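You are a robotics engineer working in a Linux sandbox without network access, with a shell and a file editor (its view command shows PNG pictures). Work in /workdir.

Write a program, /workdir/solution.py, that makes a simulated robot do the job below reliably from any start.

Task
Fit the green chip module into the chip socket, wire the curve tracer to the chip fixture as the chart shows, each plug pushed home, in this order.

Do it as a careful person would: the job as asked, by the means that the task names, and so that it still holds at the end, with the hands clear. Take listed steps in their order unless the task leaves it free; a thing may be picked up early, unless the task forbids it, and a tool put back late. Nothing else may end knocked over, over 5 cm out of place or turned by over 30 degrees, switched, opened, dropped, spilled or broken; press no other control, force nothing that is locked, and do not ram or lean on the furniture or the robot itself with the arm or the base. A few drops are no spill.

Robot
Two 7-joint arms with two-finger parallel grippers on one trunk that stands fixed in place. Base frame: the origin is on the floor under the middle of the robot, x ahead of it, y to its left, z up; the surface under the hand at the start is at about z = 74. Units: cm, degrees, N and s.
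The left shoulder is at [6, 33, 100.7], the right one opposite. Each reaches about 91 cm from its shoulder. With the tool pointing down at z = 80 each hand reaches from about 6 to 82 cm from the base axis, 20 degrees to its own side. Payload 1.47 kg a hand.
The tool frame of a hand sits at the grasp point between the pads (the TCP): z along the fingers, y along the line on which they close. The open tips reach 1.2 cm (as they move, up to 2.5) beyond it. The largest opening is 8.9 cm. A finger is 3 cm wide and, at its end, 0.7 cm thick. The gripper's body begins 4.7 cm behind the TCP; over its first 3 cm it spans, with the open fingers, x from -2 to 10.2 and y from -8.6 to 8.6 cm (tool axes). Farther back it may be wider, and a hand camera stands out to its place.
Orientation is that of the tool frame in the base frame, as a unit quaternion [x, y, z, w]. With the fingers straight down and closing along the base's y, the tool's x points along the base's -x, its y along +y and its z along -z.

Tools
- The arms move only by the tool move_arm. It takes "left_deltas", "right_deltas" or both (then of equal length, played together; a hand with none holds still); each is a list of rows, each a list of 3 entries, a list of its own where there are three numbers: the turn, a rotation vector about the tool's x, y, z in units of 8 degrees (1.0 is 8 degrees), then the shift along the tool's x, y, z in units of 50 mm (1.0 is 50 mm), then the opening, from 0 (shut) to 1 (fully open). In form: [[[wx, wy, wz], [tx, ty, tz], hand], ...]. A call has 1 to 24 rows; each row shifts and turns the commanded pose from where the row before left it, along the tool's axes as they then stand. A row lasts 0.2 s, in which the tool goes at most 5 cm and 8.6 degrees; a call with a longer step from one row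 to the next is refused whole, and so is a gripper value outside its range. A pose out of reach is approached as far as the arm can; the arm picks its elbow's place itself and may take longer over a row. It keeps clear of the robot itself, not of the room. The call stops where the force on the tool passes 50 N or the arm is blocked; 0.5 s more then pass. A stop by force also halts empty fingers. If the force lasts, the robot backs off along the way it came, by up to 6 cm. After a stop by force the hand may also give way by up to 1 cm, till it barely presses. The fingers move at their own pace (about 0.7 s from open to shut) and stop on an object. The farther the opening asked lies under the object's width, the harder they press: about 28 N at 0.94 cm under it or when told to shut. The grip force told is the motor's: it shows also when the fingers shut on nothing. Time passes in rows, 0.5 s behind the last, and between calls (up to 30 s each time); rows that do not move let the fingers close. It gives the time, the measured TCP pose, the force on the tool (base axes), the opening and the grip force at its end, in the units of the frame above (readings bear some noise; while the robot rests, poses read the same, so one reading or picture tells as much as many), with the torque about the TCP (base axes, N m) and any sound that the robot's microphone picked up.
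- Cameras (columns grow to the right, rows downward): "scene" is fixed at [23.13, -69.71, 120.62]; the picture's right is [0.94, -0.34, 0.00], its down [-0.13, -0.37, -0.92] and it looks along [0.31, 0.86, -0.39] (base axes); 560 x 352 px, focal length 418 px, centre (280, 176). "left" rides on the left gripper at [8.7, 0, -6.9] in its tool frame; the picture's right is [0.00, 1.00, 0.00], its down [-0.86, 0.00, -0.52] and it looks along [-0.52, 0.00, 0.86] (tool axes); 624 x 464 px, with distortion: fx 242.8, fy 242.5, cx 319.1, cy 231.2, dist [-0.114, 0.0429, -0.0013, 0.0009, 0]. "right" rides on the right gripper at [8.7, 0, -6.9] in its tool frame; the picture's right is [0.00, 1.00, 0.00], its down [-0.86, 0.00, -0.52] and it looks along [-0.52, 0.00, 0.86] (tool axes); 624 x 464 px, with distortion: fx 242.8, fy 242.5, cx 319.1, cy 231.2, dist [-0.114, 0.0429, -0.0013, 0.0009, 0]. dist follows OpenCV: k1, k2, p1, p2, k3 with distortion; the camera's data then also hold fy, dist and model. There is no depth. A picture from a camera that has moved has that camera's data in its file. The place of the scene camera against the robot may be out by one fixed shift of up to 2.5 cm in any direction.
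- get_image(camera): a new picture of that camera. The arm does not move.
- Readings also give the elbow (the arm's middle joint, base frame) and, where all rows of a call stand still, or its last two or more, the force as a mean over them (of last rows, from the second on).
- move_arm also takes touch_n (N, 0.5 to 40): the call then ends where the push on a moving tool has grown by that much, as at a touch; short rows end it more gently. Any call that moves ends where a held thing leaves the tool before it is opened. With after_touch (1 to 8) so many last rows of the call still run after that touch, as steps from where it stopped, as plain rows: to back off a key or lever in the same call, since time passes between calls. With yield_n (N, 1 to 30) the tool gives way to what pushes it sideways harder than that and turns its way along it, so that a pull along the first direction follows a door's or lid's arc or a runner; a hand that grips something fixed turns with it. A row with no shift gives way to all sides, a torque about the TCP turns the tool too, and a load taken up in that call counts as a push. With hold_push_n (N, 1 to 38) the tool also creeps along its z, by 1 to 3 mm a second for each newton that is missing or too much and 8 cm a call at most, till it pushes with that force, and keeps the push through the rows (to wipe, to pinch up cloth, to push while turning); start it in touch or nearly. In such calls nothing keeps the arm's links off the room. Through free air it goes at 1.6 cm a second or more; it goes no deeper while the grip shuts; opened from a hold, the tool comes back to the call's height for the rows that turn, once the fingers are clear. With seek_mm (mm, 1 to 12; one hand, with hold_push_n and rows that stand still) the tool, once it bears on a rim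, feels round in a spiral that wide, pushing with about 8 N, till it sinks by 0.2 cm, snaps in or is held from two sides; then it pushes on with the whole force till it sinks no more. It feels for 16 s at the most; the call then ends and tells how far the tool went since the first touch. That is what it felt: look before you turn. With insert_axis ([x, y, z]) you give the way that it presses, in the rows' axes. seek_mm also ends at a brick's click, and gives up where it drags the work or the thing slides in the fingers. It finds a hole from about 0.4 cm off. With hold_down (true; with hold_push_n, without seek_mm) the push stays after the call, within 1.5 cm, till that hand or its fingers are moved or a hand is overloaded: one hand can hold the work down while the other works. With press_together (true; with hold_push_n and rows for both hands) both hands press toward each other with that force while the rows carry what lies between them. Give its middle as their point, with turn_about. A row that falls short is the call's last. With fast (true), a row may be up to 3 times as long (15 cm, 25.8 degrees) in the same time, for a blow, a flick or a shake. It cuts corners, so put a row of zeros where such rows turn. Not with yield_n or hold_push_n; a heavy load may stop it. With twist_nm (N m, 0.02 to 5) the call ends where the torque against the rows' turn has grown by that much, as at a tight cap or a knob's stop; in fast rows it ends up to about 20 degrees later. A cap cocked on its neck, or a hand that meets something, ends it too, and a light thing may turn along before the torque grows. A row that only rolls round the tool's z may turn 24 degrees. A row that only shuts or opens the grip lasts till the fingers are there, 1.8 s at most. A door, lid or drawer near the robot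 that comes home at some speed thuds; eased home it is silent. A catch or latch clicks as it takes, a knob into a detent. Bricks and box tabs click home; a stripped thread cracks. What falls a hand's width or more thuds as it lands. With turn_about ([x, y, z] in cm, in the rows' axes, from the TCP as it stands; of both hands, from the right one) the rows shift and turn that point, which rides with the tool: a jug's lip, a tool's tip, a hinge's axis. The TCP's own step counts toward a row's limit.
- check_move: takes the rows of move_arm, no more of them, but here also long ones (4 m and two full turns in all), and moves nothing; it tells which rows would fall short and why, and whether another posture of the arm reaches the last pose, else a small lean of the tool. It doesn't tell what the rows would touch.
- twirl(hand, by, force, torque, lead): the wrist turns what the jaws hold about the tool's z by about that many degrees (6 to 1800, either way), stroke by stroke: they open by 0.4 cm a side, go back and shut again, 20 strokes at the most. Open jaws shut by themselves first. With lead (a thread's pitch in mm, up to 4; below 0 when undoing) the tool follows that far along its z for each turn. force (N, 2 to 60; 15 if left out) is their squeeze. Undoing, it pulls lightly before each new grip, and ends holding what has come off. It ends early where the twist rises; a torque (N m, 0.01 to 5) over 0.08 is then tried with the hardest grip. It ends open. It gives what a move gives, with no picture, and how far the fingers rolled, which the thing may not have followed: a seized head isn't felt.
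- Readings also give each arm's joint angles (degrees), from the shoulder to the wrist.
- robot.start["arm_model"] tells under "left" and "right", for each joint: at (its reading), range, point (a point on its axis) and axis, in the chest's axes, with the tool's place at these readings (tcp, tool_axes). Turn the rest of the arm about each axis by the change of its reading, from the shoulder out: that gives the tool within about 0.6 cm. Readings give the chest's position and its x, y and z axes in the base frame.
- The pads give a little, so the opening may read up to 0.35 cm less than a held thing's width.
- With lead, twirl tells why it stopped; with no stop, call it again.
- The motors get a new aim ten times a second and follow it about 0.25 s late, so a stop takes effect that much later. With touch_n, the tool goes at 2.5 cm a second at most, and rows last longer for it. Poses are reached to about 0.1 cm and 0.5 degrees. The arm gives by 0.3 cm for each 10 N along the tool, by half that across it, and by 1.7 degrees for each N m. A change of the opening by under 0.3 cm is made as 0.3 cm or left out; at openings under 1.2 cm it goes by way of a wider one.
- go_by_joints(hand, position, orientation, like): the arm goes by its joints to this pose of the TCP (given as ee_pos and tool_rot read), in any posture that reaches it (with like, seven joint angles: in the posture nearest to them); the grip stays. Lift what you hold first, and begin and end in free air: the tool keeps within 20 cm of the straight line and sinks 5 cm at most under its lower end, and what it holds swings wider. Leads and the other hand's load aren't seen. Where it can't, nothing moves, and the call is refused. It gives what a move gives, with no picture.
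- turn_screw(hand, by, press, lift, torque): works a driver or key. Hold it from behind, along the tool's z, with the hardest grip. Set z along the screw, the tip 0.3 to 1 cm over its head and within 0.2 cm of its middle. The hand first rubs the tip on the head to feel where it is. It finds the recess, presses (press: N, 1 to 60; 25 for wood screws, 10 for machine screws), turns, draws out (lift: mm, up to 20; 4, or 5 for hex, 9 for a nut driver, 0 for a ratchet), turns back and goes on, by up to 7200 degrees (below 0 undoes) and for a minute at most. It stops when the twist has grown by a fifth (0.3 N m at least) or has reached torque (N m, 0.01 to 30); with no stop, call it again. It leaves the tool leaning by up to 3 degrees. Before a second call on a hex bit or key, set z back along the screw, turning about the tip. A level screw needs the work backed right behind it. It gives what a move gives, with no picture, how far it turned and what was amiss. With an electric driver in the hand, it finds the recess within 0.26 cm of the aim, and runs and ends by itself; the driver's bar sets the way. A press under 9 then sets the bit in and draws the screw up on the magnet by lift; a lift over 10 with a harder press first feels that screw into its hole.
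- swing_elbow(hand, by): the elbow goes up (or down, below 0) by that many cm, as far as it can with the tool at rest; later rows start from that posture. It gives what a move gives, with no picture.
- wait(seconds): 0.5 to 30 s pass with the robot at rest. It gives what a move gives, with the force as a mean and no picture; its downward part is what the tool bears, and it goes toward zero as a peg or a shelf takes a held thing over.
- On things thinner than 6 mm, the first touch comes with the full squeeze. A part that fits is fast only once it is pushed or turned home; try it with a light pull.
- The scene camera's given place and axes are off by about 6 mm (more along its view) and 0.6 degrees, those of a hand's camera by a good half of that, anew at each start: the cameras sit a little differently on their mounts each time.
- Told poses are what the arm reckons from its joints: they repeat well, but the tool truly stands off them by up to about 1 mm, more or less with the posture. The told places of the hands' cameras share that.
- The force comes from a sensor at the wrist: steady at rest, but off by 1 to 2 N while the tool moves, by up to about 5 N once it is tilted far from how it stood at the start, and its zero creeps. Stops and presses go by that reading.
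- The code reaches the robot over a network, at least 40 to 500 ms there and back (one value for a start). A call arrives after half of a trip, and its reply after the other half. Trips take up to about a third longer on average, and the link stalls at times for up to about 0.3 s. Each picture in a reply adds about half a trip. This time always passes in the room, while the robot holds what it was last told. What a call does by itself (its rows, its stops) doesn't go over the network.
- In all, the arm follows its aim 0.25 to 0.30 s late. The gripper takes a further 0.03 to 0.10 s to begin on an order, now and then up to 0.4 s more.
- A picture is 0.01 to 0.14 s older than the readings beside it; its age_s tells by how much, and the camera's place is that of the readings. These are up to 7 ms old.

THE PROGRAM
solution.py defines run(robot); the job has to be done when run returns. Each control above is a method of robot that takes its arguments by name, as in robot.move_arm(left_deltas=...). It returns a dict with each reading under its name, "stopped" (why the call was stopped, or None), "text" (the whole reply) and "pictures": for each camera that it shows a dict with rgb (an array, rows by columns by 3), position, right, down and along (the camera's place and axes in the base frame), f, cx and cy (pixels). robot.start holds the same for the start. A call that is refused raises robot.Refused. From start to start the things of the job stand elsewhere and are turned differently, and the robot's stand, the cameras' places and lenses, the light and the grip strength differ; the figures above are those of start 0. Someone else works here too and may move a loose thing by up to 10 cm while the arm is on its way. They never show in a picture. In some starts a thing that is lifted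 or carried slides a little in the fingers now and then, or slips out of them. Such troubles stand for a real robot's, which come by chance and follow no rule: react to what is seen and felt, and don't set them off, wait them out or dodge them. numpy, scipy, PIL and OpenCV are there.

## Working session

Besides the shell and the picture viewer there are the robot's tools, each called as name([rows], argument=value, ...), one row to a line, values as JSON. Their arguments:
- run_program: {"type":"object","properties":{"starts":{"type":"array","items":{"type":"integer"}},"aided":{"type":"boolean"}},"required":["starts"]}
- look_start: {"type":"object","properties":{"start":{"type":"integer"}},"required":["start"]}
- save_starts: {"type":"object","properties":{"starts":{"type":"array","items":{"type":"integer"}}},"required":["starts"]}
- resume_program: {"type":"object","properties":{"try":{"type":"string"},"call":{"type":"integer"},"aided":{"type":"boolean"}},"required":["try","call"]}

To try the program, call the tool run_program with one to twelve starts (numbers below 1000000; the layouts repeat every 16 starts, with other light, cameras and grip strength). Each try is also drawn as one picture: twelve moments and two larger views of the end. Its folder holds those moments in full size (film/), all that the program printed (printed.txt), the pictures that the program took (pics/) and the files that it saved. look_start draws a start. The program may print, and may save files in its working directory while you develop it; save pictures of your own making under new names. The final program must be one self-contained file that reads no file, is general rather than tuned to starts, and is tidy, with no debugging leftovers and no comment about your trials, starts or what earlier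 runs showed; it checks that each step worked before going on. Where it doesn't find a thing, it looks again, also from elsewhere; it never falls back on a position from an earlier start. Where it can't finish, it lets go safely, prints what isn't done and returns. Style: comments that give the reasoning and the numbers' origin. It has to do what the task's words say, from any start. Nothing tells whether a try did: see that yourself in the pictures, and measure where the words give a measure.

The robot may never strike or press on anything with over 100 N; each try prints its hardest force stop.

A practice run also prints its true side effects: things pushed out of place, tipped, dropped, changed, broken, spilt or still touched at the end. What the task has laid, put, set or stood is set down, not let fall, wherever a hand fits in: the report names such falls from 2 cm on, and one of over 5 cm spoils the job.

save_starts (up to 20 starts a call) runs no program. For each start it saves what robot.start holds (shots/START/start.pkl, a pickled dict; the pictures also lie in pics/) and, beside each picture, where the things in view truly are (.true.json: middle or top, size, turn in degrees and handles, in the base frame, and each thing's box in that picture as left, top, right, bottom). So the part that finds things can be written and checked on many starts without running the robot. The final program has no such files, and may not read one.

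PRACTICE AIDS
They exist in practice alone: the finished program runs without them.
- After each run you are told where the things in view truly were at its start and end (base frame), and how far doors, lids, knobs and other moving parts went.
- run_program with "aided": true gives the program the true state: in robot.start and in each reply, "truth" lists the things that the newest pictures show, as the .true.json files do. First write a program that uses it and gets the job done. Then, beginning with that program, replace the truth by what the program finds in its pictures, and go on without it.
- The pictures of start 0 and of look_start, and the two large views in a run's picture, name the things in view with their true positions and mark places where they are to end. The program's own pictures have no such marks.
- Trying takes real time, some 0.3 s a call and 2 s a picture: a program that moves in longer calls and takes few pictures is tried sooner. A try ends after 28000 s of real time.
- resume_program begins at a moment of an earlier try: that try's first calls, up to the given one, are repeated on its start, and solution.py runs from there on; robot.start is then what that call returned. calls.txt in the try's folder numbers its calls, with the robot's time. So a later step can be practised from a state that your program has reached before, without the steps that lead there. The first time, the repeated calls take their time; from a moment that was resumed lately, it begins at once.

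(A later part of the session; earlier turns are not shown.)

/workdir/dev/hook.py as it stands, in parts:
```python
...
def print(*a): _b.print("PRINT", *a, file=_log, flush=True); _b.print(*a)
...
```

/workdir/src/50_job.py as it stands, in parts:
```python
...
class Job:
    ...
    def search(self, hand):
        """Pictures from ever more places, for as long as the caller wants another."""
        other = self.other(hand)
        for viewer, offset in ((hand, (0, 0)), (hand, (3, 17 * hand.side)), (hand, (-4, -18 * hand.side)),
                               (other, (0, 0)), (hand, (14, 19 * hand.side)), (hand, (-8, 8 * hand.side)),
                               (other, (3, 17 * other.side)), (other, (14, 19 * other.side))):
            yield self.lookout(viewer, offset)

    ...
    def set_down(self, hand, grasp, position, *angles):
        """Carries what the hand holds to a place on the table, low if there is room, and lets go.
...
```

View /workdir/v/p.png

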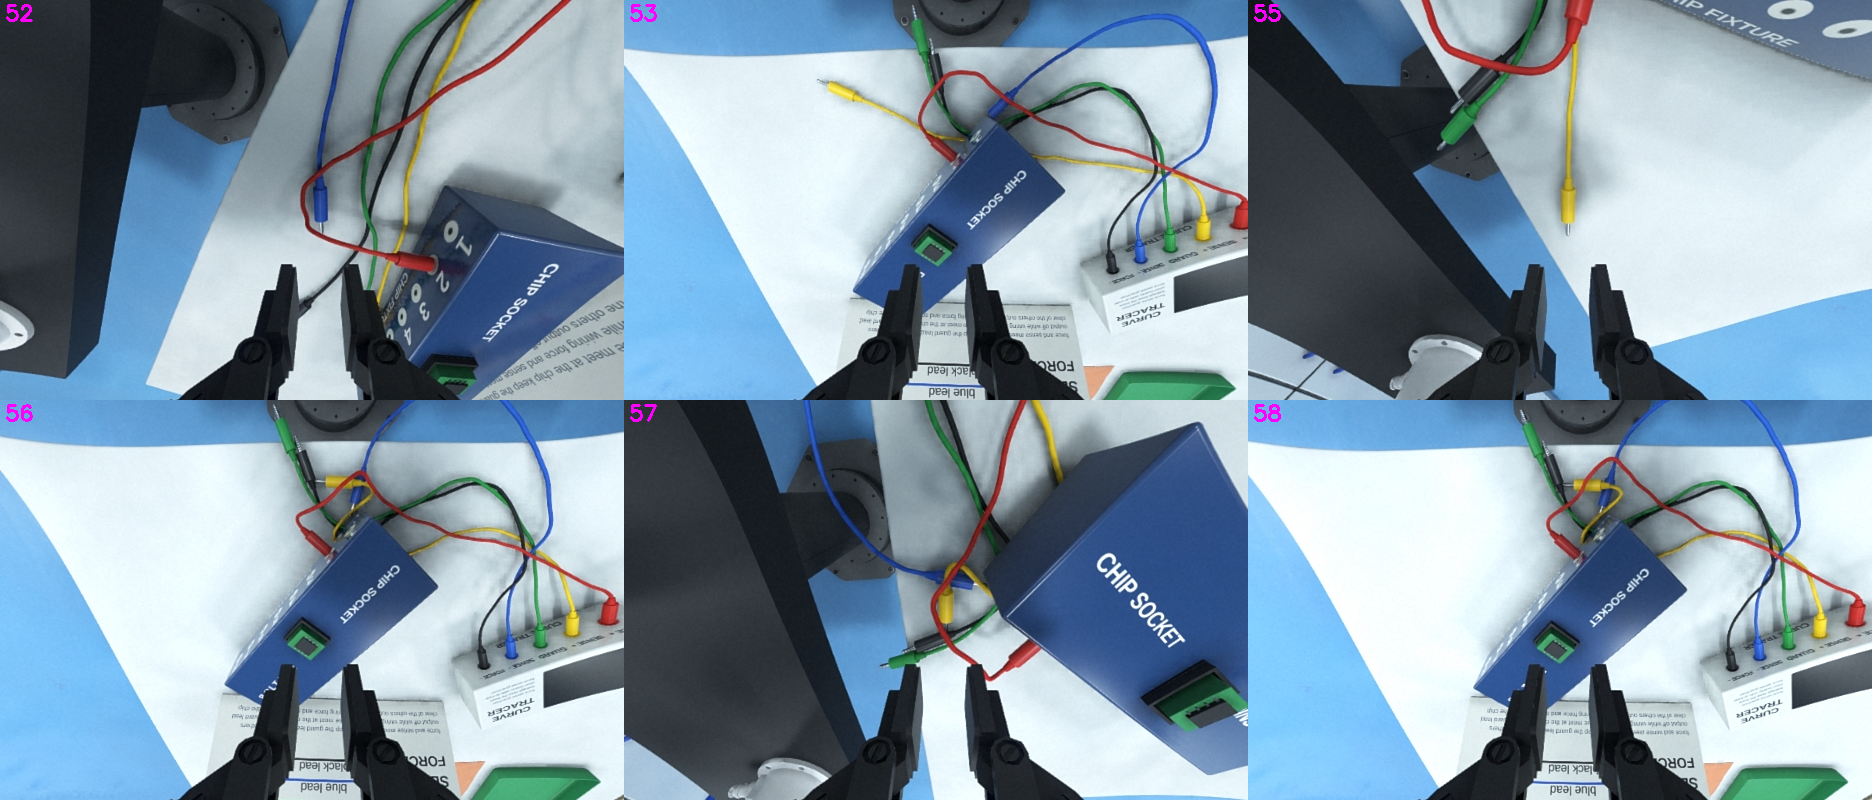

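```bash
cd /workdir && grep -h -E "(set_down|R connect|L connect|pick_plug).*touch_n': 6.0.*STOP" runs/03[235]_*/log.txt -H | grep -v "start133\|start126\|start107" | cut -c1-190 | head -30; echo; grep -c "set_down.*touch_n': 6.0" runs/03[235]_*/log.txt | awk -F: '{s+=$2} END {print s}'; python3 - <<'E'
import glob,re
# long grips
for f in sorted(glob.glob('/workdir/runs/03[235]_*/log.txt')):
    t0=0
    for l in open(f):
        m=re.match(r'(\d+) \[(\d+)/(\d+)\] (.*)',l)
        if m:
            t=int(m.group(2))
            if 'grip/' in l and t-t0>3: print(f[14:27],t-t0,l[:150].strip())
            t0=t
E
```

```text
runs/032_start104/log.txt:373 [611/2577] R connect 15 {'touch_n': 6.0} [52.67, -18.71, 86.42] F [-1.0, -0.7, -0.4] w 1.2 j [-38, 20, 58, -96] STOP 
runs/035_start131/log.txt:128 [207/697] L set_down/lay_plug 5 {'touch_n': 6.0} [41.58, 1.91, 80.52] F [0.5, -0.1, 0.0] w 1.15 j [156, -39, -111, -15] STOP stopped in row 5 (left hand): the h
runs/035_start131/log.txt:157 [269/1020] L connect 17 {'touch_n': 6.0} [46.01, 20.43, 86.38] F [1.2, -0.4, -0.4] w 1.22 j [110, -43, -86, -68] STOP 
runs/035_start131/log.txt:158 [270/1030] L set_down/lay_plug/connect 7 {'touch_n': 6.0} [45.96, 20.47, 86.34] F [-1.2, 0.9, -0.2] w 1.22 j [110, -43, -86, -68] STOP 
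runs/035_start131/log.txt:172 [291/1122] L connect 12 {'touch_n': 6.0} [46.01, 21.74, 77.81] F [-0.2, -0.3, -0.6] w 1.22 j [119, -43, -104, -60] STOP stopped in row 1 (left hand): the held t
runs/035_start142/log.txt:303 [573/2091] L connect 18 {'touch_n': 6.0} [48.83, 35.83, 86.59] F [-0.1, 0.3, 0.0] w 1.25 j [89, -26, -90, -122] STOP 

216
032_start100/ 6 267 [506/1998] R grip/take/pick_plug 1  [48.12, -19.47, 76.68] F [0.8, 0.1, -0.4] w 1.66 j [-28, 22, 44, -46]
032_start100/ 6 278 [532/2054] R grip/take/pick_plug 1  [48.02, -20.28, 76.58] F [0.0, -0.2, -0.4] w 1.66 j [-30, 22, 44, -48]
032_start100/ 6 289 [558/2116] R grip/take/pick_plug 1  [48.05, -19.39, 76.63] F [0.6, -0.1, -0.3] w 1.66 j [-28, 23, 45, -47]
032_start102/ 6 314 [478/2151] R grip/take/pick_plug 1  [51.11, -7.49, 76.72] F [0.7, -0.6, 0.0] w 0.56 j [25, 27, 4, -84]
032_start107/ 6 274 [512/1990] R grip/take/pick_plug 1  [48.48, -17.79, 76.87] F [0.5, -0.3, 0.2] w 1.48 j [-20, 22, 38, -58]
032_start107/ 6 285 [537/2079] R grip/take/pick_plug 1  [48.41, -16.96, 76.77] F [0.8, -0.5, 0.5] w 1.32 j [-19, 22, 38, -60]
035_start131/ 6 142 [233/805] L grip/take/pick_plug 1  [44.2, 16.41, 76.88] F [0.4, 0.4, 0.2] w 1.33 j [130, -40, -108, -23]
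035_start131/ 6 156 [262/953] L grip/take/pick_plug 1  [41.81, 20.62, 76.9] F [0.5, 0.0, 0.1] w 1.33 j [118, -34, -104, -29]
035_start133/ 6 339 [556/2641] R grip/take/pick_plug 1  [35.28, 5.03, 76.79] F [-0.4, 0.4, 0.0] w 1.33 j [52, 21, 1, -70]
```

```bash
cd /workdir && W=330 ./sm 035 131 142 146 147 130 | cut -c1-300;  grep -n "PIC" runs/035_start131/log.txt | sed -n 14,42p | cut -c1-90
```

```text
== 131
PRINT Chart: red to jack 2, yellow to jack 3, green to jack 8, blue to jack 6, black to jack 5;chip pressed 1.75 [-0.6 -0.4 21.5];lifting [0.04 -0.01 -0.01] [-6.7 3.2 2.5] [-1.78 29.8 -0.] 3.46 ;lifting [0.07 -0.01 0.02] [-7.2 0.9 -0.5] [-1.78 29.55 -0.] 3.46 ;lifting [0.1 -0.01 0.03] [-9.8 2.1 -0.6
next green;rake [57.35 4.8 74.6] gap 2.94 0.6 (89.73, 0, -35)
next green;lay yellow [-18.73 -11.09 0.]
next green;lay green [-18.58 7.6 0.]
   carried False [0.8 -0.3 -1.3] 1.22;lay green [-13.76 7.04 0.]
   carried False [-0.6 -0.2 -1.5] 1.22;lay green [-18. 10.54 0.];lifting [0.03 0. 0.] [-7. 4.3 2.] [-2. 29.91 0.06] 3.46 ;lifting [0.05 0. 0.] [-9.6 3.6 1.4] [-2. 29.54 0.05] 3.46 ;lifting [0.1 0.04 -0.01] [-8.7 -0.2 -2.1] [-2.14 29.55 -0.03] 3.46 ;lifting [0.11 0.04 -0.01] [-5.8 -2.5 -6.] [-2.11 29
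   carried True [-0.3 -0.5 -0.5] 1.22;sighted True [60.35 13.51 -0.19];touch at 0.40;home True depth 1.19 [-7.7 1.1 0.5]
next yellow;lay yellow [-13.27 6.63 0.];lay yellow [-18.09 19.69 0.]
   carried True [0.8 0.1 0.3] 1.19;sighted True [60.37 13.56 -0.3];touch at 0.37;home True depth 1.22 [-5. -0.5 -1.7]
next black
   carried True [-0.1 0. 0.] 1.22;sighted True [60.33 13.54 -0.31];touch at 0.38;home True depth 1.38 [-7.5 -0.6 0.4]
next blue
   carried True [0.3 -0.3 -0.1] 1.22;sighted True [60.34 13.51 -0.24];touch at 0.30;home True depth 1.25 [-11. 0.9 1.]
next red
   carried True [0. -0.1 -0.3] 1.19;sighted True [60.34 13.53 -0.24];touch at 0.37;home True depth 1.29 [-9.5 0.1 0.]
next red
   carried True [0.2 -0.1 -0.3] 1.22;sighted True [58.06 -14.39 -1.9];touch at 0.48;home True depth 1.61 [-12.7 0. -0.5]
next yellow
next yellow;lay green [-15.82 -14.07 0.]
next yellow
   carried True [0. -0.9 0.1] 1.19;sighted True [58.18 -14.47 -2.26];touch at 0.56;home True depth 1.66 [-5.5 0.6 -1.8]
next green;lay black [-12.6 -18.03 0.]
next green;lay black [-8.9 -18.12 0.]
next green
   carried True [1. 0.4 0.2] 1.19;sighted True [58.11 -14.54 -2.23];touch at 0.51;home True depth 1.53 [-6.7 0. 0.4]
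next blue
   carried True [0.3 0.3 -0.2] 1.22;sighted True [58.18 -14.43 -2.27];touch at 0.17;home True depth 1.47 [-3.7 0.2 0.]
next black
   carried True [0.3 -0.2 -0.1] 1.22;sighted True [58.14 -14.45 -2.23];touch at 0.49;home True depth 1.61 [-7.7 0.1 -0.7]
PRINT Done.;

== 142
PRINT Chart: red to jack 2, yellow to jack 3, green to jack 8, blue to jack 6, black to jack 5;chip pressed 1.82 [-0.1 -0.1 22.];lifting [0.04 -0.01 0.01] [-5.7 1.6 0.8] [1.25 29.65 -0.21] 3.46 ;lifting [0.09 -0.02 0.06] [-9.2 0.5 -2.9] [1.14 29.18 -0.18] 3.46 ;lifting [0.11 -0.02 0.06] [-7.3 -0.9 -
next green;rake [58.02 23.26 74.6] gap 2.50 0.2 (-269.80, 0, -35)
next green;lay yellow [-7.64 10.87 0.]
next green
   carried True [0.2 -0.2 0.] 1.25;sighted True [60.53 33.51 0.3];touch at 0.43;home True depth 1.23 [-6.2 -0.6 -0.2]
next black
   carried True [0.2 0.1 -0.3] 1.22;sighted True [60.54 33.49 0.29];touch at 0.34;home True depth 1.17 [-5.7 -0.8 -0.1]
next yellow
   carried True [-0.1 0.3 0.] 1.25;sighted True [60.57 33.54 0.34];touch at 0.38;home True depth 1.34 [-10.8 1.2 0.5]
next blue
   carried True [0.1 0.4 -0.3] 1.25;sighted True [60.52 33.49 0.35];touch at 0.40;home True depth 1.28 [-10. 0.3 1.5]
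next red
   carried False [0. 0.1 0.2] 1.25;lay red [-22.93 3.83 0.]
   carried True [0. 0.2 0.] 1.22;sighted True [60.52 33.49 0.35];touch at 0.35;home True depth 1.71 [-12.6 0.5 0.9]
next red
   carried True [-0.5 0. 0.2] 1.22;sighted True [57.99 4.06 1.2];touch at 0.43;home True depth 1.50 [-7.5 1. -1.3]
next yellow;lay yellow [-16.27 -8. 0.]
   carried True [0.4 0.6 -0.3] 1.25;sighted True [58. 4.06 1.17];touch at 0.48;home True depth 1.61 [-4.5 2.5 -1.8]
next green;lay black [-18.97 -12.96 0.]
next green
   carried True [0.3 -0.5 0.] 1.25;sighted True [58.03 4.04 1.12];touch at 0.49;sliding 1.93 [-9.7 -0.5 -0.8];held down [7.79 -0.59 10.73] [101.13 -51.72 -0.83] [-1. 0.1 28.4];home True depth 2.10 [-6.8 1.3 -1.2]
next blue
   carried True [0. 0.4 0.2] 1.25;sighted True [58.17 4.02 1.76];touch at 0.41;home True depth 1.61 [-8.4 -0.8 1.3]
next black
   carried True [0.1 0. 0.3] 1.25;sighted True [58.17 3.99 1.85];touch at 0.41;home True depth 1.52 [-8.7 -2.2 0.7]
PRINT Done.;

== 146
PRINT Chart: red to jack 2, yellow to jack 3, green to jack 8, blue to jack 6, black to jack 5;chip pressed 1.79 [-1.2 -1. 22.1];lifting [0.05 0.01 0.03] [-4. 0.3 -1.1] [-0.03 29.8 -0.11] 3.44 ;lifting [0.07 0. 0.03] [-13.2 4.7 -1.6] [-0.08 29.18 0.14] 3.44 ;lifting [0.06 0. 0.03] [-6.5 -1.8 -7.] [-
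next yellow;rake [58.3 18.85 74.6] gap 2.13 0.2 (-269.81, 0, -35)
   carried True [0.8 0.8 -0.3] 1.24;sighted True [60.36 28.52 0.15];touch at 0.39;home True depth 1.22 [-8. 0.6 -0.3]
next black
   carried True [0.2 0.2 0.2] 1.24;sighted True [60.37 28.49 0.14];touch at 0.33;home True depth 1.19 [-9.6 0.8 1.2]
next green
   carried True [-0.1 -0.4 0.] 1.24;sighted True [60.38 28.5 0.19];touch at 0.24;seek to 0.87 [0. -0.02 -0.04];home True depth 1.25 [-10.3 -0.9 0.]
next blue
   carried True [-0.1 0.4 -0.5] 1.24;sighted True [60.37 28.51 0.16];touch at 0.18;seek to 0.76 [0. -0.01 0.12];home True depth 1.15 [-13.4 0.9 1.5]
next red
   carried True [-0.4 0.1 -0.2] 1.24;sighted True [60.42 28.5 0.16];touch at 0.32;seek to 0.82 [0. -0.03 0.05];home True depth 1.22 [-6. 0. -0.5]
next red;lay blue [-21.34 1.83 0.]
next red
   carried True [0.6 -0.2 0.1] 1.24;sighted True [60.21 -2.23 -0.15];touch at 0.47;home True depth 1.54 [-13.4 -2.5 2.]
next yellow;lay yellow [-18.05 -7.37 0.];lay yellow [-23.63 -4.09 0.]
   carried True [-0.6 -0.3 -0.3] 1.21;sighted True [60.2 -2.23 -0.17];touch at 0.38;home True depth 1.54 [-10.2 0.1 0.4]
next green;lay black [-6.05 -18.23 0.]
next green
   carried True [-0.3 -0.1 0.4] 1.24;sighted True [60.16 -2.24 -0.13];touch at 0.46;home True depth 1.42 [-9.5 -0.7 1.5]
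next blue
   carried True [0.2 0.2 -0.2] 1.24;sighted True [60.19 -2.21 -0.17];touch at 0.11;home True depth 1.40 [-4.2 0.9 0.]
next black
   carried True [0.3 -0.2 0.4] 1.24;sighted True [60.2 -2.19 -0.12];touch at 0.46;home True depth 1.53 [-13.5 -1.4 1.6]
PRINT Done.;

== 147
PRINT Chart: red to jack 2, yellow to jack 3, green to jack 8, blue to jack 6, black to jack 5;chip pressed 1.83 [-2.2 -0.5 22.8];lifting [0.04 -0.02 0.03] [-6.7 3.8 4.4] [-1.78 29.55 -0.] 3.46 ;lifting [0.04 -0.02 0.01] [-8.4 1.7 2.1] [-1.78 29.18 -0.01] 3.46 ;lifting [0.05 -0.02 0.01] [-5.9 -1.7 -
next green;rake [57.3 5.32 74.6] gap 3.06 0.6 (-269.99, 0, -35)
next green;lay yellow [-19.05 -3.44 0.]
next black
   carried True [0.2 -0.6 -0.6] 1.22;sighted True [60.32 13.48 0.03];touch at 0.28;seek to 0.85 [0. -0.01 0.03];home True depth 1.36 [-15.3 2.5 2.1]
next green
   carried True [-0.1 -0.3 0.4] 1.22;sighted True [60.3 13.51 0.08];touch at 0.24;home True depth 1.19 [-13.4 0.8 0.7]
next yellow;lay yellow [-10.63 6.08 0.]
   carried True [0.3 0.3 0.8] 1.22;sighted True [60.32 13.48 0.07];touch at 0.04;seek to 0.57 [0. -0. -0.2];home True depth 1.59 [-15.1 2.3 1.8]
next blue
   carried True [-0.3 0.1 -0.1] 1.22;sighted True [60.32 13.5 -0.09];touch at 0.31;seek to 0.85 [-0. -0.02 0.05];home True depth 1.55 [-10.1 -0.2 -1.8]
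next red
   carried True [-0.4 0.1 0.3] 1.22;sighted True [60.35 13.51 -0.09];touch at 0.36;home True depth 1.36 [-10. 0.4 1.4]
next red;lay red [-17.69 1.19 0.]
   carried True [0.6 -0.2 -1.] 1.22;sighted True [58.15 -14.43 -1.98];touch at 0.42;home True depth 1.49 [-9.6 -3. 3.]
next yellow
   carried True [-0.2 0.1 -0.2] 1.22;sighted True [58.18 -14.45 -1.99];touch at 0.43;home True depth 1.57 [-10.5 -0.3 -1.]
next green;lay black [-11.56 -18.93 0.]
next green
   carried True [0. 0.1 0.1] 1.22;sighted True [58.18 -14.49 -2.];touch at 0.46;home True depth 1.48 [-5.2 -0.2 0.2]
next blue
   carried True [0.3 -0.3 -0.1] 1.19;sighted True [58.21 -14.41 -2.03];touch at 0.53;home True depth 1.63 [-10.9 0.1 1.3]
next black
   carried True [-0.2 -0.1 0.2] 1.22;sighted True [58.19 -14.41 -1.95];touch at 0.41;home True depth 1.49 [-4.9 1. -0.2]
PRINT Done.;

== 130
PRINT Chart: red to jack 2, yellow to jack 3, green to jack 8, blue to jack 6, black to jack 5;chip pressed 1.79 [-2.3 -1. 23.2];lifting [0.05 0. 0.03] [-5. -0.2 2.5] [-0.11 29.43 0.03] 3.44 ;lifting [0.05 0. 0.01] [-9.5 1.4 0.8] [-0.11 29.07 0.03] 3.44 ;lifting [0.07 -0.02 0.01] [-11.3 3. -1.6] [-0
next yellow;rake [57.67 20.87 74.6] gap 2.64 0.6 (-269.99, 0, -35)
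   carried True [-0.2 0. -0.3] 1.2;sighted True [60.31 28.48 0.1];touch at 0.37;home True depth 1.34 [-11.1 -0.1 0.9]
next black
   carried True [-0.2 0.1 0.5] 1.23;sighted True [60.3 28.35 -0.02];touch at 0.42;home True depth 1.41 [-9.6 0.6 0.5]
next green
   carried True [0.2 0. -0.5] 1.23;sighted True [60.35 28.44 -0.03];touch at 0.41;home True depth 1.51 [-8.7 -0.3 -1.7]
next blue
   carried True [0.2 -0.1 -0.1] 1.23;sighted True [60.38 28.47 0.05];touch at 0.45;home True depth 1.38 [-8.2 -0.1 0.5]
next red
   carried True [-0.1 -0.3 0.5] 1.23;sighted True [60.31 28.47 0.05];touch at 0.39;home True depth 1.43 [-12.3 -0.2 -0.5]
next red;lay blue [-21.45 1.8 0.]
next red
   carried True [-0.4 0.1 -1.1] 1.23;sighted True [59.88 -2.19 -0.33];touch at 0.52;home True depth 1.75 [-4.4 1.8 -1.2]
next yellow;lay yellow [-19.49 -6.62 0.]
   carried True [-0.2 0. 0.3] 1.23;sighted True [59.92 -2.23 -0.31];touch at 0.55;home True depth 1.71 [-6.8 0.6 0.1]
next green;lay black [-7. -18.1 0.]
next green
   carried True [0.2 0.1 -0.4] 1.2;sighted True [59.94 -2.21 -0.31];touch at 0.51;home True depth 1.70 [-7.2 0.6 0.1]
next blue
   carried True [0.2 0.4 -0.3] 1.23;sighted True [59.97 -2.22 -0.33];touch at 0.48;home True depth 1.65 [-4.2 1.6 -1.8]
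next black
   carried True [0. -0.2 -0.5] 1.2;sighted True [60. -2.27 -0.3];touch at 0.49;home True depth 1.63 [-9.9 -0.1 -0.2]
PRINT Done.;

60:52 PIC 14 right lookout/free_leads
63:55 PIC 15 right lookout/search/seek_plug/free_lead/free_leads
66:58 PIC 16 right hover/pick_plug/free_lead/free_leads
129:103 PIC 17 right find_again/free_lead/free_leads
132:105 PIC 18 right socket_view/fit_chip/free_lead/free_leads
134:106 PIC 19 left lookout/survey
139:110 PIC 20 left hover/pick_plug
148:116 PIC 21 left lookout/survey
152:119 PIC 22 left hover/pick_plug
170:133 PIC 23 left lookout/survey
172:134 PIC 24 left lookout/search/seek_plug/connect
175:137 PIC 25 left hover/pick_plug/connect
190:148 PIC 26 left lookout/search/seek_plug/connect
193:151 PIC 27 left hover/pick_plug/connect
210:163 PIC 28 left lookout/search/seek_plug/connect
213:166 PIC 29 left hover/pick_plug/connect
230:178 PIC 30 right lookout/search/seek_plug/free_lead/connect
233:181 PIC 31 right hover/pick_plug/free_lead/connect
296:226 PIC 32 right find_again/free_lead/connect
299:228 PIC 33 right socket_view/fit_chip/free_lead/connect
301:229 PIC 34 left lookout/search/seek_plug/connect
305:233 PIC 35 left hover/pick_plug/connect
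317:240 PIC 36 left sight/connect
339:258 PIC 37 left inspect/insert/connect
342:260 PIC 38 left lookout/survey
344:261 PIC 39 left lookout/search/seek_plug/connect
348:265 PIC 40 left hover/pick_plug/connect
363:276 PIC 41 left lookout/search/seek_plug/connect
366:279 PIC 42 left hover/pick_plug/connect
```

```bash
cd /workdir && ./pv 035 131 19 21 23 25 27 29 30 34 35;  W=290 ./lg 035 131 152 232 | grep -E "#|STOP|grip/take" | sed 's/the commanded pose is now.*//'
```

```text
  # yellow wide [ 52.22   4.16 111.5 ] near [([ 52.13,   4.21, 112.  ])]
  # grasp {'cost': (1.785976767539978), 'position': ([52.36,  3.65, 76.83]), 'angles': ((112.0), 0, 0), 'opening': 2.2, 'widths': (1.0, 1.35), 'square': np.False_, 'along': 0.6, 'twist': 0.0}
124 [197/605] L take/pick_plug 5 {'touch_n': 4} [52.38, 3.73, 76.9] F [0.0, 0.0, 0.6] w 2.2 j [165, -48, -125, -4] STOP 
  # take [52.36  3.65 76.83] ((112.0), 0, 0) short 0.11
126 [199/623] L grip/take/pick_plug 1  [52.36, 3.72, 76.99] F [0.3, 0.2, -0.1] w 1.15 j [165, -48, -125, -4]  
  # lay yellow [-18.73 -11.09   0.  ] beyond 5.53423808118243
128 [207/697] L set_down/lay_plug 5 {'touch_n': 6.0} [41.58, 1.91, 80.52] F [0.5, -0.1, 0.0] w 1.15 j [156, -39, -111, -15] STOP stopped in row 5 (left hand): the held thing left the tool; 
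  # next green {'black': ['green'], 'blue': ['green', 'black'], 'green': [], 'yellow': ['green'], 'red': ['green', 'black']}
  # green wide [44.34 16.17 94.5 ] near [([44.19, 16.08, 94.  ])]
  # grasp {'cost': (1.5891495275497436), 'position': ([44.17, 16.38, 76.83]), 'angles': ((94.0), 0, 0), 'opening': 2.2, 'widths': (1.0, 1.35), 'square': False, 'along': -0.3, 'twist': 0.0}
  # take [44.17 16.38 76.83] ((94.0), 0, 0) short 0.07
142 [233/805] L grip/take/pick_plug 1  [44.2, 16.41, 76.88] F [0.4, 0.4, 0.2] w 1.33 j [130, -40, -108, -23]  
  # lay green [-18.58   7.6    0.  ] beyond -inf
145 [240/875] L set_down/lay_plug 4 {'touch_n': 3} [41.84, 21.57, 76.93] F [0.5, -0.1, 0.1] w 1.33 j [115, -37, -102, -31] STOP 
  # green wide [41.9  21.29 93.  ] near [([41.77, 21.17, 92.5 ])]
  # grasp {'cost': (1.0286869764328004), 'position': ([41.8 , 20.57, 76.83]), 'angles': ((92.5), 0, 0), 'opening': 2.2, 'widths': (1.0, 1.35), 'square': np.True_, 'along': 0.6, 'twist': 0.0}
  # take [41.8  20.57 76.83] ((92.5), 0, 0) short 0.05
156 [262/953] L grip/take/pick_plug 1  [41.81, 20.62, 76.9] F [0.5, 0.0, 0.1] w 1.33 j [118, -34, -104, -29]  
157 [269/1020] L connect 17 {'touch_n': 6.0} [46.01, 20.43, 86.38] F [1.2, -0.4, -0.4] w 1.22 j [110, -43, -86, -68] STOP 
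  # carried False [ 0.8 -0.3 -1.3] 1.22
  # lay green [-13.76   7.04   0.  ] beyond -inf
158 [270/1030] L set_down/lay_plug/connect 7 {'touch_n': 6.0} [45.96, 20.47, 86.34] F [-1.2, 0.9, -0.2] w 1.22 j [110, -43, -86, -68] STOP 
160 [273/1055] L set_down/lay_plug 4 {'touch_n': 3} [45.99, 20.45, 76.9] F [0.0, 0.6, 0.2] w 1.3 j [122, -46, -106, -63] STOP 
  # green wide [46.37 22.32 63.  ] near [([46.26, 22.27, 63.  ])]
  # grasp {'cost': (1.0177827835083009), 'position': ([45.98, 21.74, 76.83]), 'angles': ((63.0), 0, 0), 'opening': 2.2, 'widths': (1.0, 1.35), 'square': np.True_, 'along': 0.6, 'twist': 0.0}
  # take [45.98 21.74 76.83] ((63.0), 0, 0) short 0.05
171 [290/1117] L grip/take/pick_plug 1  [45.99, 21.74, 76.82] F [0.1, 0.3, 0.9] w 1.19 j [120, -44, -106, -59]  
172 [291/1122] L connect 12 {'touch_n': 6.0} [46.01, 21.74, 77.81] F [-0.2, -0.3, -0.6] w 1.22 j [119, -43, -104, -60] STOP stopped in row 1 (left hand): the held thing left the tool; 
  # carried False [-0.6 -0.2 -1.5] 1.22
  # lay green [-18.    10.54   0.  ] beyond -inf
175 [297/1174] L set_down/lay_plug 4 {'touch_n': 3} [42.34, 23.58, 76.82] F [0.5, -0.1, -0.4] w 1.19 j [113, -35, -103, -35] STOP 
```

View /workdir/v/p.png

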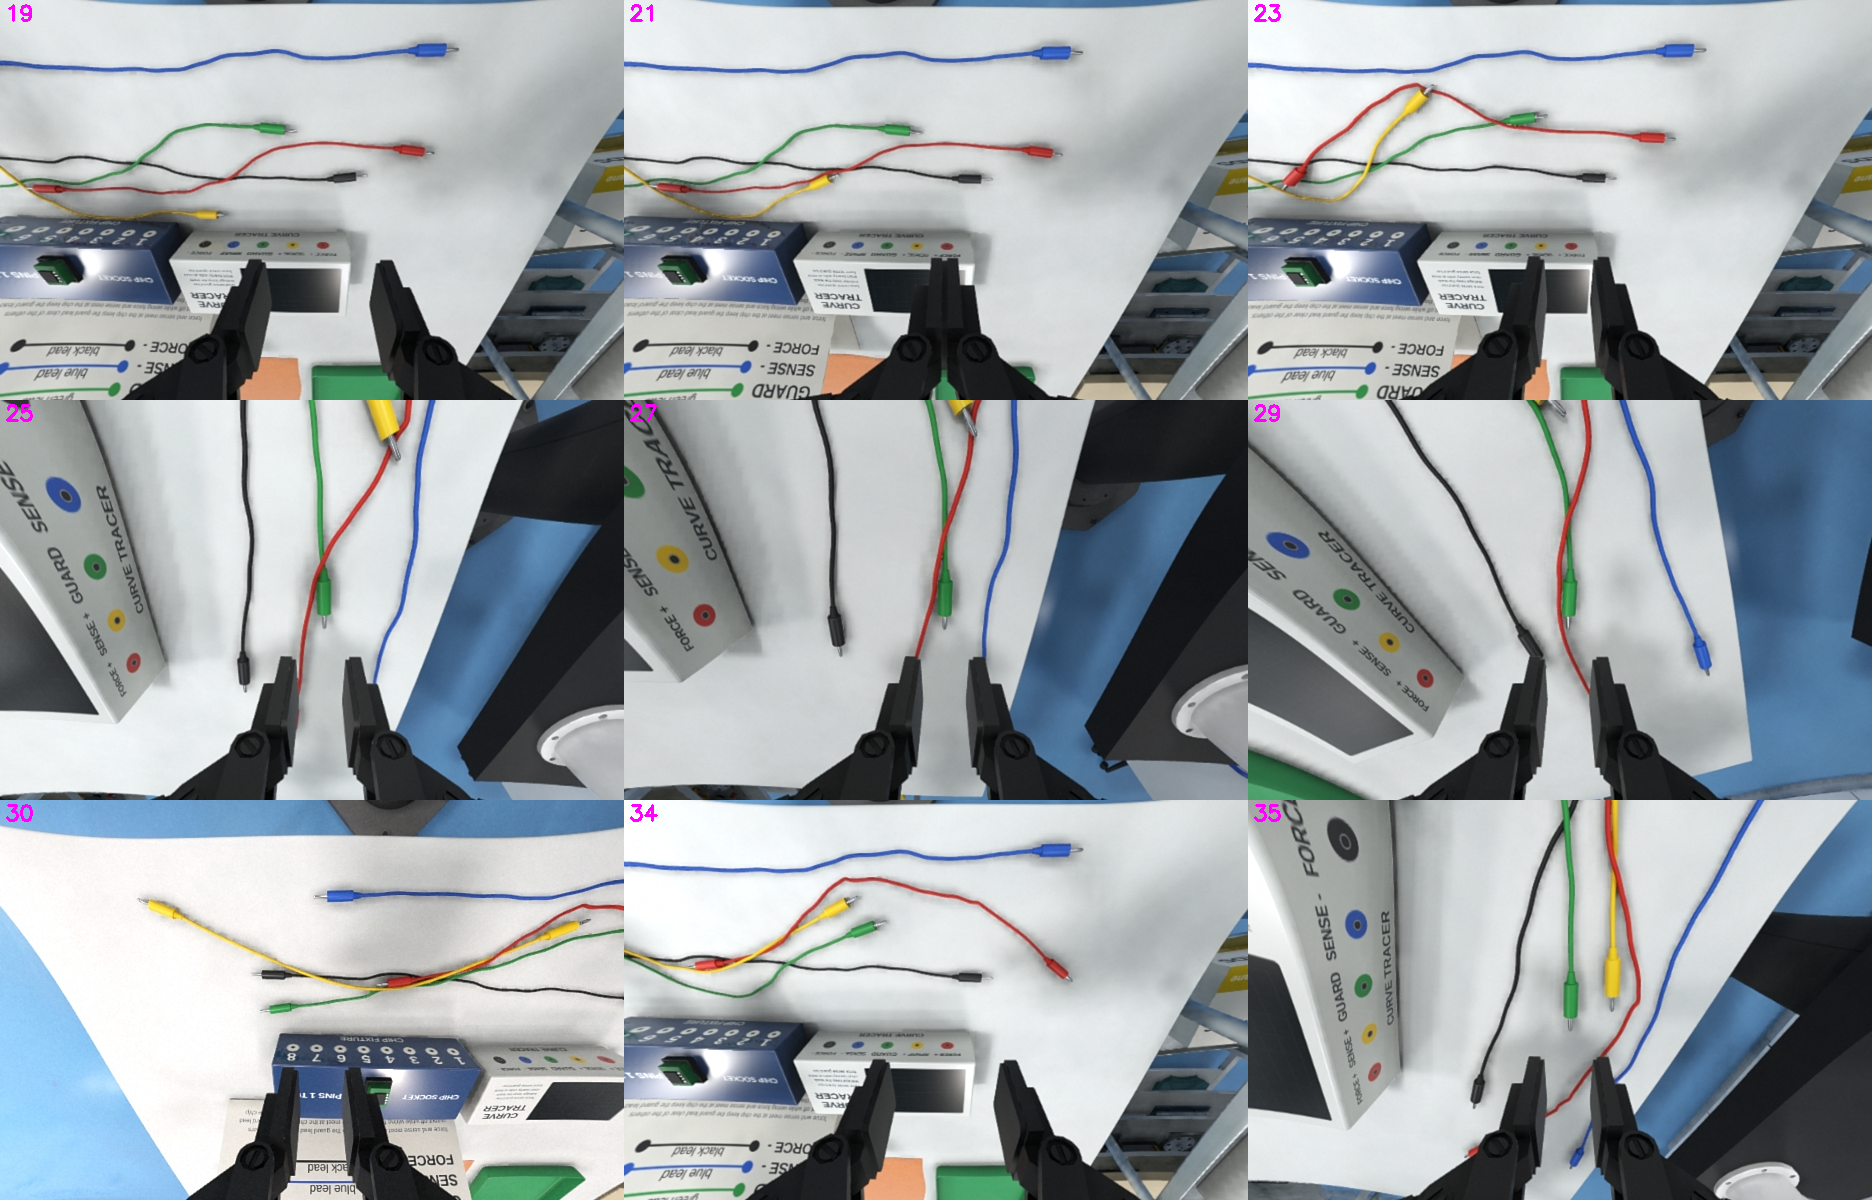

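```bash
cd /workdir && python3 - <<'E'
import glob,re,collections
for f in sorted(glob.glob('/workdir/runs/03[235]_*/log.txt')):
    W=[];cost=None
    for l in open(f):
        if '# grasp {' in l: cost=float(re.search(r"'cost': (?:np.float\d+)?\(?([-0-9.e]+)",l).group(1)); wid=re.search(r"'widths': \(([0-9.]+)",l).group(1)
        if 'grip/take/pick_plug' in l and cost is not None:
            w=float(re.search(r' w ([0-9.]+)',l).group(1))
            if wid=='1.0': W.append(f"{w:.2f}"+(f"({cost:.1f})" if cost>0.5 else ""))
            cost=None
    print(f[14:27],' '.join(W[:24]))
E
```

```text
032_start100/ 1.19(0.9) 1.22(0.9) 1.22 1.22 1.22 1.22(1.4) 1.22 1.66 1.66(1.4) 1.66 1.19(1.6) 1.22(0.9) 1.19 1.22(2.3) 1.19 1.22 1.22 1.22
032_start102/ 1.20 1.24 1.24(0.9) 1.24 1.24 1.20 1.24 1.24 1.24(1.0) 1.24 1.24 1.24 1.24
032_start103/ 1.24(1.0) 1.24(1.0) 1.24 1.24 1.24 1.24 1.24 1.24 1.24 1.24 1.24 1.24 1.24
032_start104/ 1.24(1.1) 1.20 1.20 1.24(1.0) 1.24 1.24 1.24(0.9) 1.24(1.4) 1.20 1.24(0.9) 1.24 1.20 1.20
032_start107/ 1.20 1.24 1.24 1.24 1.24 1.24(1.7) 1.24 1.48(1.5) 1.32(1.6) 1.20(1.6) 1.24 1.24 1.24 1.20 1.24 1.24 1.20 1.20 1.20 1.20 1.20 1.20 1.20 1.20
032_start108/ 1.20 1.25(1.0) 1.25(1.0) 1.20 1.25 1.25 1.25 1.25 1.25(1.6) 1.20 1.20 1.25(0.9) 1.25
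032_start109/ 1.20 1.25 1.25 1.25 1.20 1.20 1.20(1.7) 1.20 1.25 1.25 1.25 1.25
032_start110/ 1.24(1.8) 1.24(1.4) 1.24(0.9) 1.24(1.0) 1.20 1.24 1.24(0.9) 1.20 1.24 1.20 1.20(1.4) 1.20 1.24 1.20
032_start96/l 1.24 1.21 1.21(1.6) 1.21 1.24 1.21 1.24 1.24(1.4) 1.24 1.24 1.24 1.24 1.24
032_start97/l 1.21 1.23 1.23 1.23 1.23 1.23(1.5) 1.23 1.21 1.21 1.21 1.21
032_start98/l 1.25(1.8) 1.20 1.25 1.25(0.9) 1.20 1.25 1.25(1.1) 1.25 1.25(1.6) 1.25 1.20 1.25 1.20 1.25
032_start99/l 1.25(1.8) 1.25(1.7) 1.22 1.25 1.22 1.25(0.9) 1.22 1.25(1.6) 1.22 1.25 1.22 1.25(1.4) 1.22 1.22 1.22
033_start112/ 1.23 1.20 1.23(1.6) 1.20 1.23 1.20 1.23 1.23(1.6) 1.23 1.23 1.23 1.23 1.23 1.23
033_start113/ 1.25 1.25 1.25 1.25 1.25 1.25 1.22 1.25 1.25(0.9) 1.22
033_start114/ 1.25(1.8) 1.25 1.25 1.25(0.9) 1.25 1.20 1.20(1.0) 1.25 0.00(2.5) 1.25 1.25 1.25 1.25 1.20
033_start115/ 1.24(1.8) 1.24(1.8) 1.24 1.21 1.24 1.21 1.24 1.24 1.24(1.7) 1.24 1.24(1.6) 1.24 1.24 1.21(1.6) 1.24 1.21 1.21
033_start116/ 1.25(1.0) 1.25(0.9) 1.25 1.25 1.25 1.20(1.4) 1.20 0.00(1.4) 1.20(1.6) 1.25(1.0) 1.25 1.20(2.2) 1.25 1.25 1.20 1.25
033_start117/ 1.21 1.24 1.24 1.24 1.24 1.24 1.24(0.9) 1.24 1.24 1.24 1.24
033_start120/ 1.21(1.7) 1.23 1.21 1.21 1.21(0.9) 1.21 1.23 1.23 1.23(1.4) 1.21 1.23 1.23 1.23(0.9) 1.21
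033_start121/ 1.24(1.0) 1.24 1.24 1.24(2.2) 1.20 1.24 1.20 1.20(2.1) 1.24 1.24 1.24 1.24 1.24
033_start122/ 1.20(1.8) 1.25(1.6) 1.25 1.20 1.25 1.25 1.25 1.25(0.9) 1.20 1.25(1.0) 1.25(0.9) 1.20 1.25
033_start123/ 1.19 1.19 1.19 1.24 1.19 1.24(1.7) 1.24(0.9) 1.24 1.24(1.0) 1.24 1.24 1.24 1.19
033_start126/ 1.25(1.8) 1.20(1.8) 1.20(1.8) 1.20(1.8) 1.20(1.7) 1.25(1.7) 1.25(1.7) 1.25(0.9) 1.25(1.7) 1.25(1.9) 1.20(1.9) 1.20(1.9) 1.20(1.9) 1.25(1.8) 1.25(1.6) 1.25(1.6) 1.25(1.6) 1.20(1.6) 1.25(1.6) 1.25(1.4) 1.20(1.4) 1.25(1.4) 1.25(1.6) 1.25
033_start127/ 1.20 1.20 1.25 1.20 1.20 1.25(1.8) 1.25 1.25 1.20(1.4) 1.20 1.20 1.25 1.25(1.7) 1.25
035_start129/ 1.19 1.19 1.19 1.19 1.19 1.22(1.0) 1.22 1.19(0.9) 1.22 1.22 1.19(1.4) 1.19
035_start130/ 1.23(1.8) 1.23(1.0) 1.20 1.23(0.8) 1.20 1.23 1.23(1.2) 1.23(0.9) 1.23 1.23 1.20 1.20 1.20
035_start131/ 1.22(1.8) 1.15(1.8) 1.33(1.6) 1.33(1.0) 1.19(1.0) 1.22(2.8) 1.22 1.22(1.9) 1.19(1.6) 1.19 1.22 1.22 1.19 1.22(1.0) 1.19 1.22 1.19 1.19 1.19 1.22
035_start133/ 1.20 1.25 1.25 1.20 1.20 1.33 1.25(1.0) 1.25(1.1) 1.33 1.33(1.5) 1.25 1.27(2.3) 1.25(4.2) 1.25(2.8) 0.00(2.5)
035_start137/ 1.23(1.0) 1.20 1.23 1.23(2.2) 1.20 1.20 1.23 1.23(1.7) 1.23 1.23 1.23 1.20 1.23
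035_start138/ 1.23(1.8) 1.23(1.1) 1.23 1.23 1.21 1.21 1.23(0.9) 1.23 1.23(1.0) 1.23 1.23 1.23
035_start142/ 1.25(1.8) 1.22 1.22(1.0) 1.22(1.0) 1.22 1.25 1.25(0.9) 1.22 1.25 1.25(1.4) 1.22 1.25 1.25 1.25(0.9) 1.22
035_start143/ 1.21 1.25(0.9) 1.21 1.25 1.25 1.25(2.0) 1.21 1.21 1.25(1.4) 1.21 1.21 1.21 1.25(1.7) 1.21
035_start146/ 1.24(1.8) 1.24 1.24 1.24(0.9) 1.24 1.21 1.21(1.0) 1.21 1.24(1.5) 1.21 1.21 1.24 1.21 1.24
035_start147/ 1.22(1.8) 1.19(2.3) 1.22 1.19 1.22(1.6) 1.22 1.22 1.22 1.22(1.9) 1.19 1.22 1.19 1.19 1.19
035_start154/ 1.25(1.8) 1.25(1.8) 1.22 1.22 1.25 1.22 1.25 1.25 1.22 1.25 1.22 1.25
035_start158/ 1.25(1.8) 1.25(1.4) 1.25(1.0) 1.25 1.25(1.0) 1.20 1.25(0.9) 1.20 1.25(1.1) 1.25 1.25 1.25(1.4) 1.25 0.00(1.0) 1.25(1.6) 1.25 1.20
```

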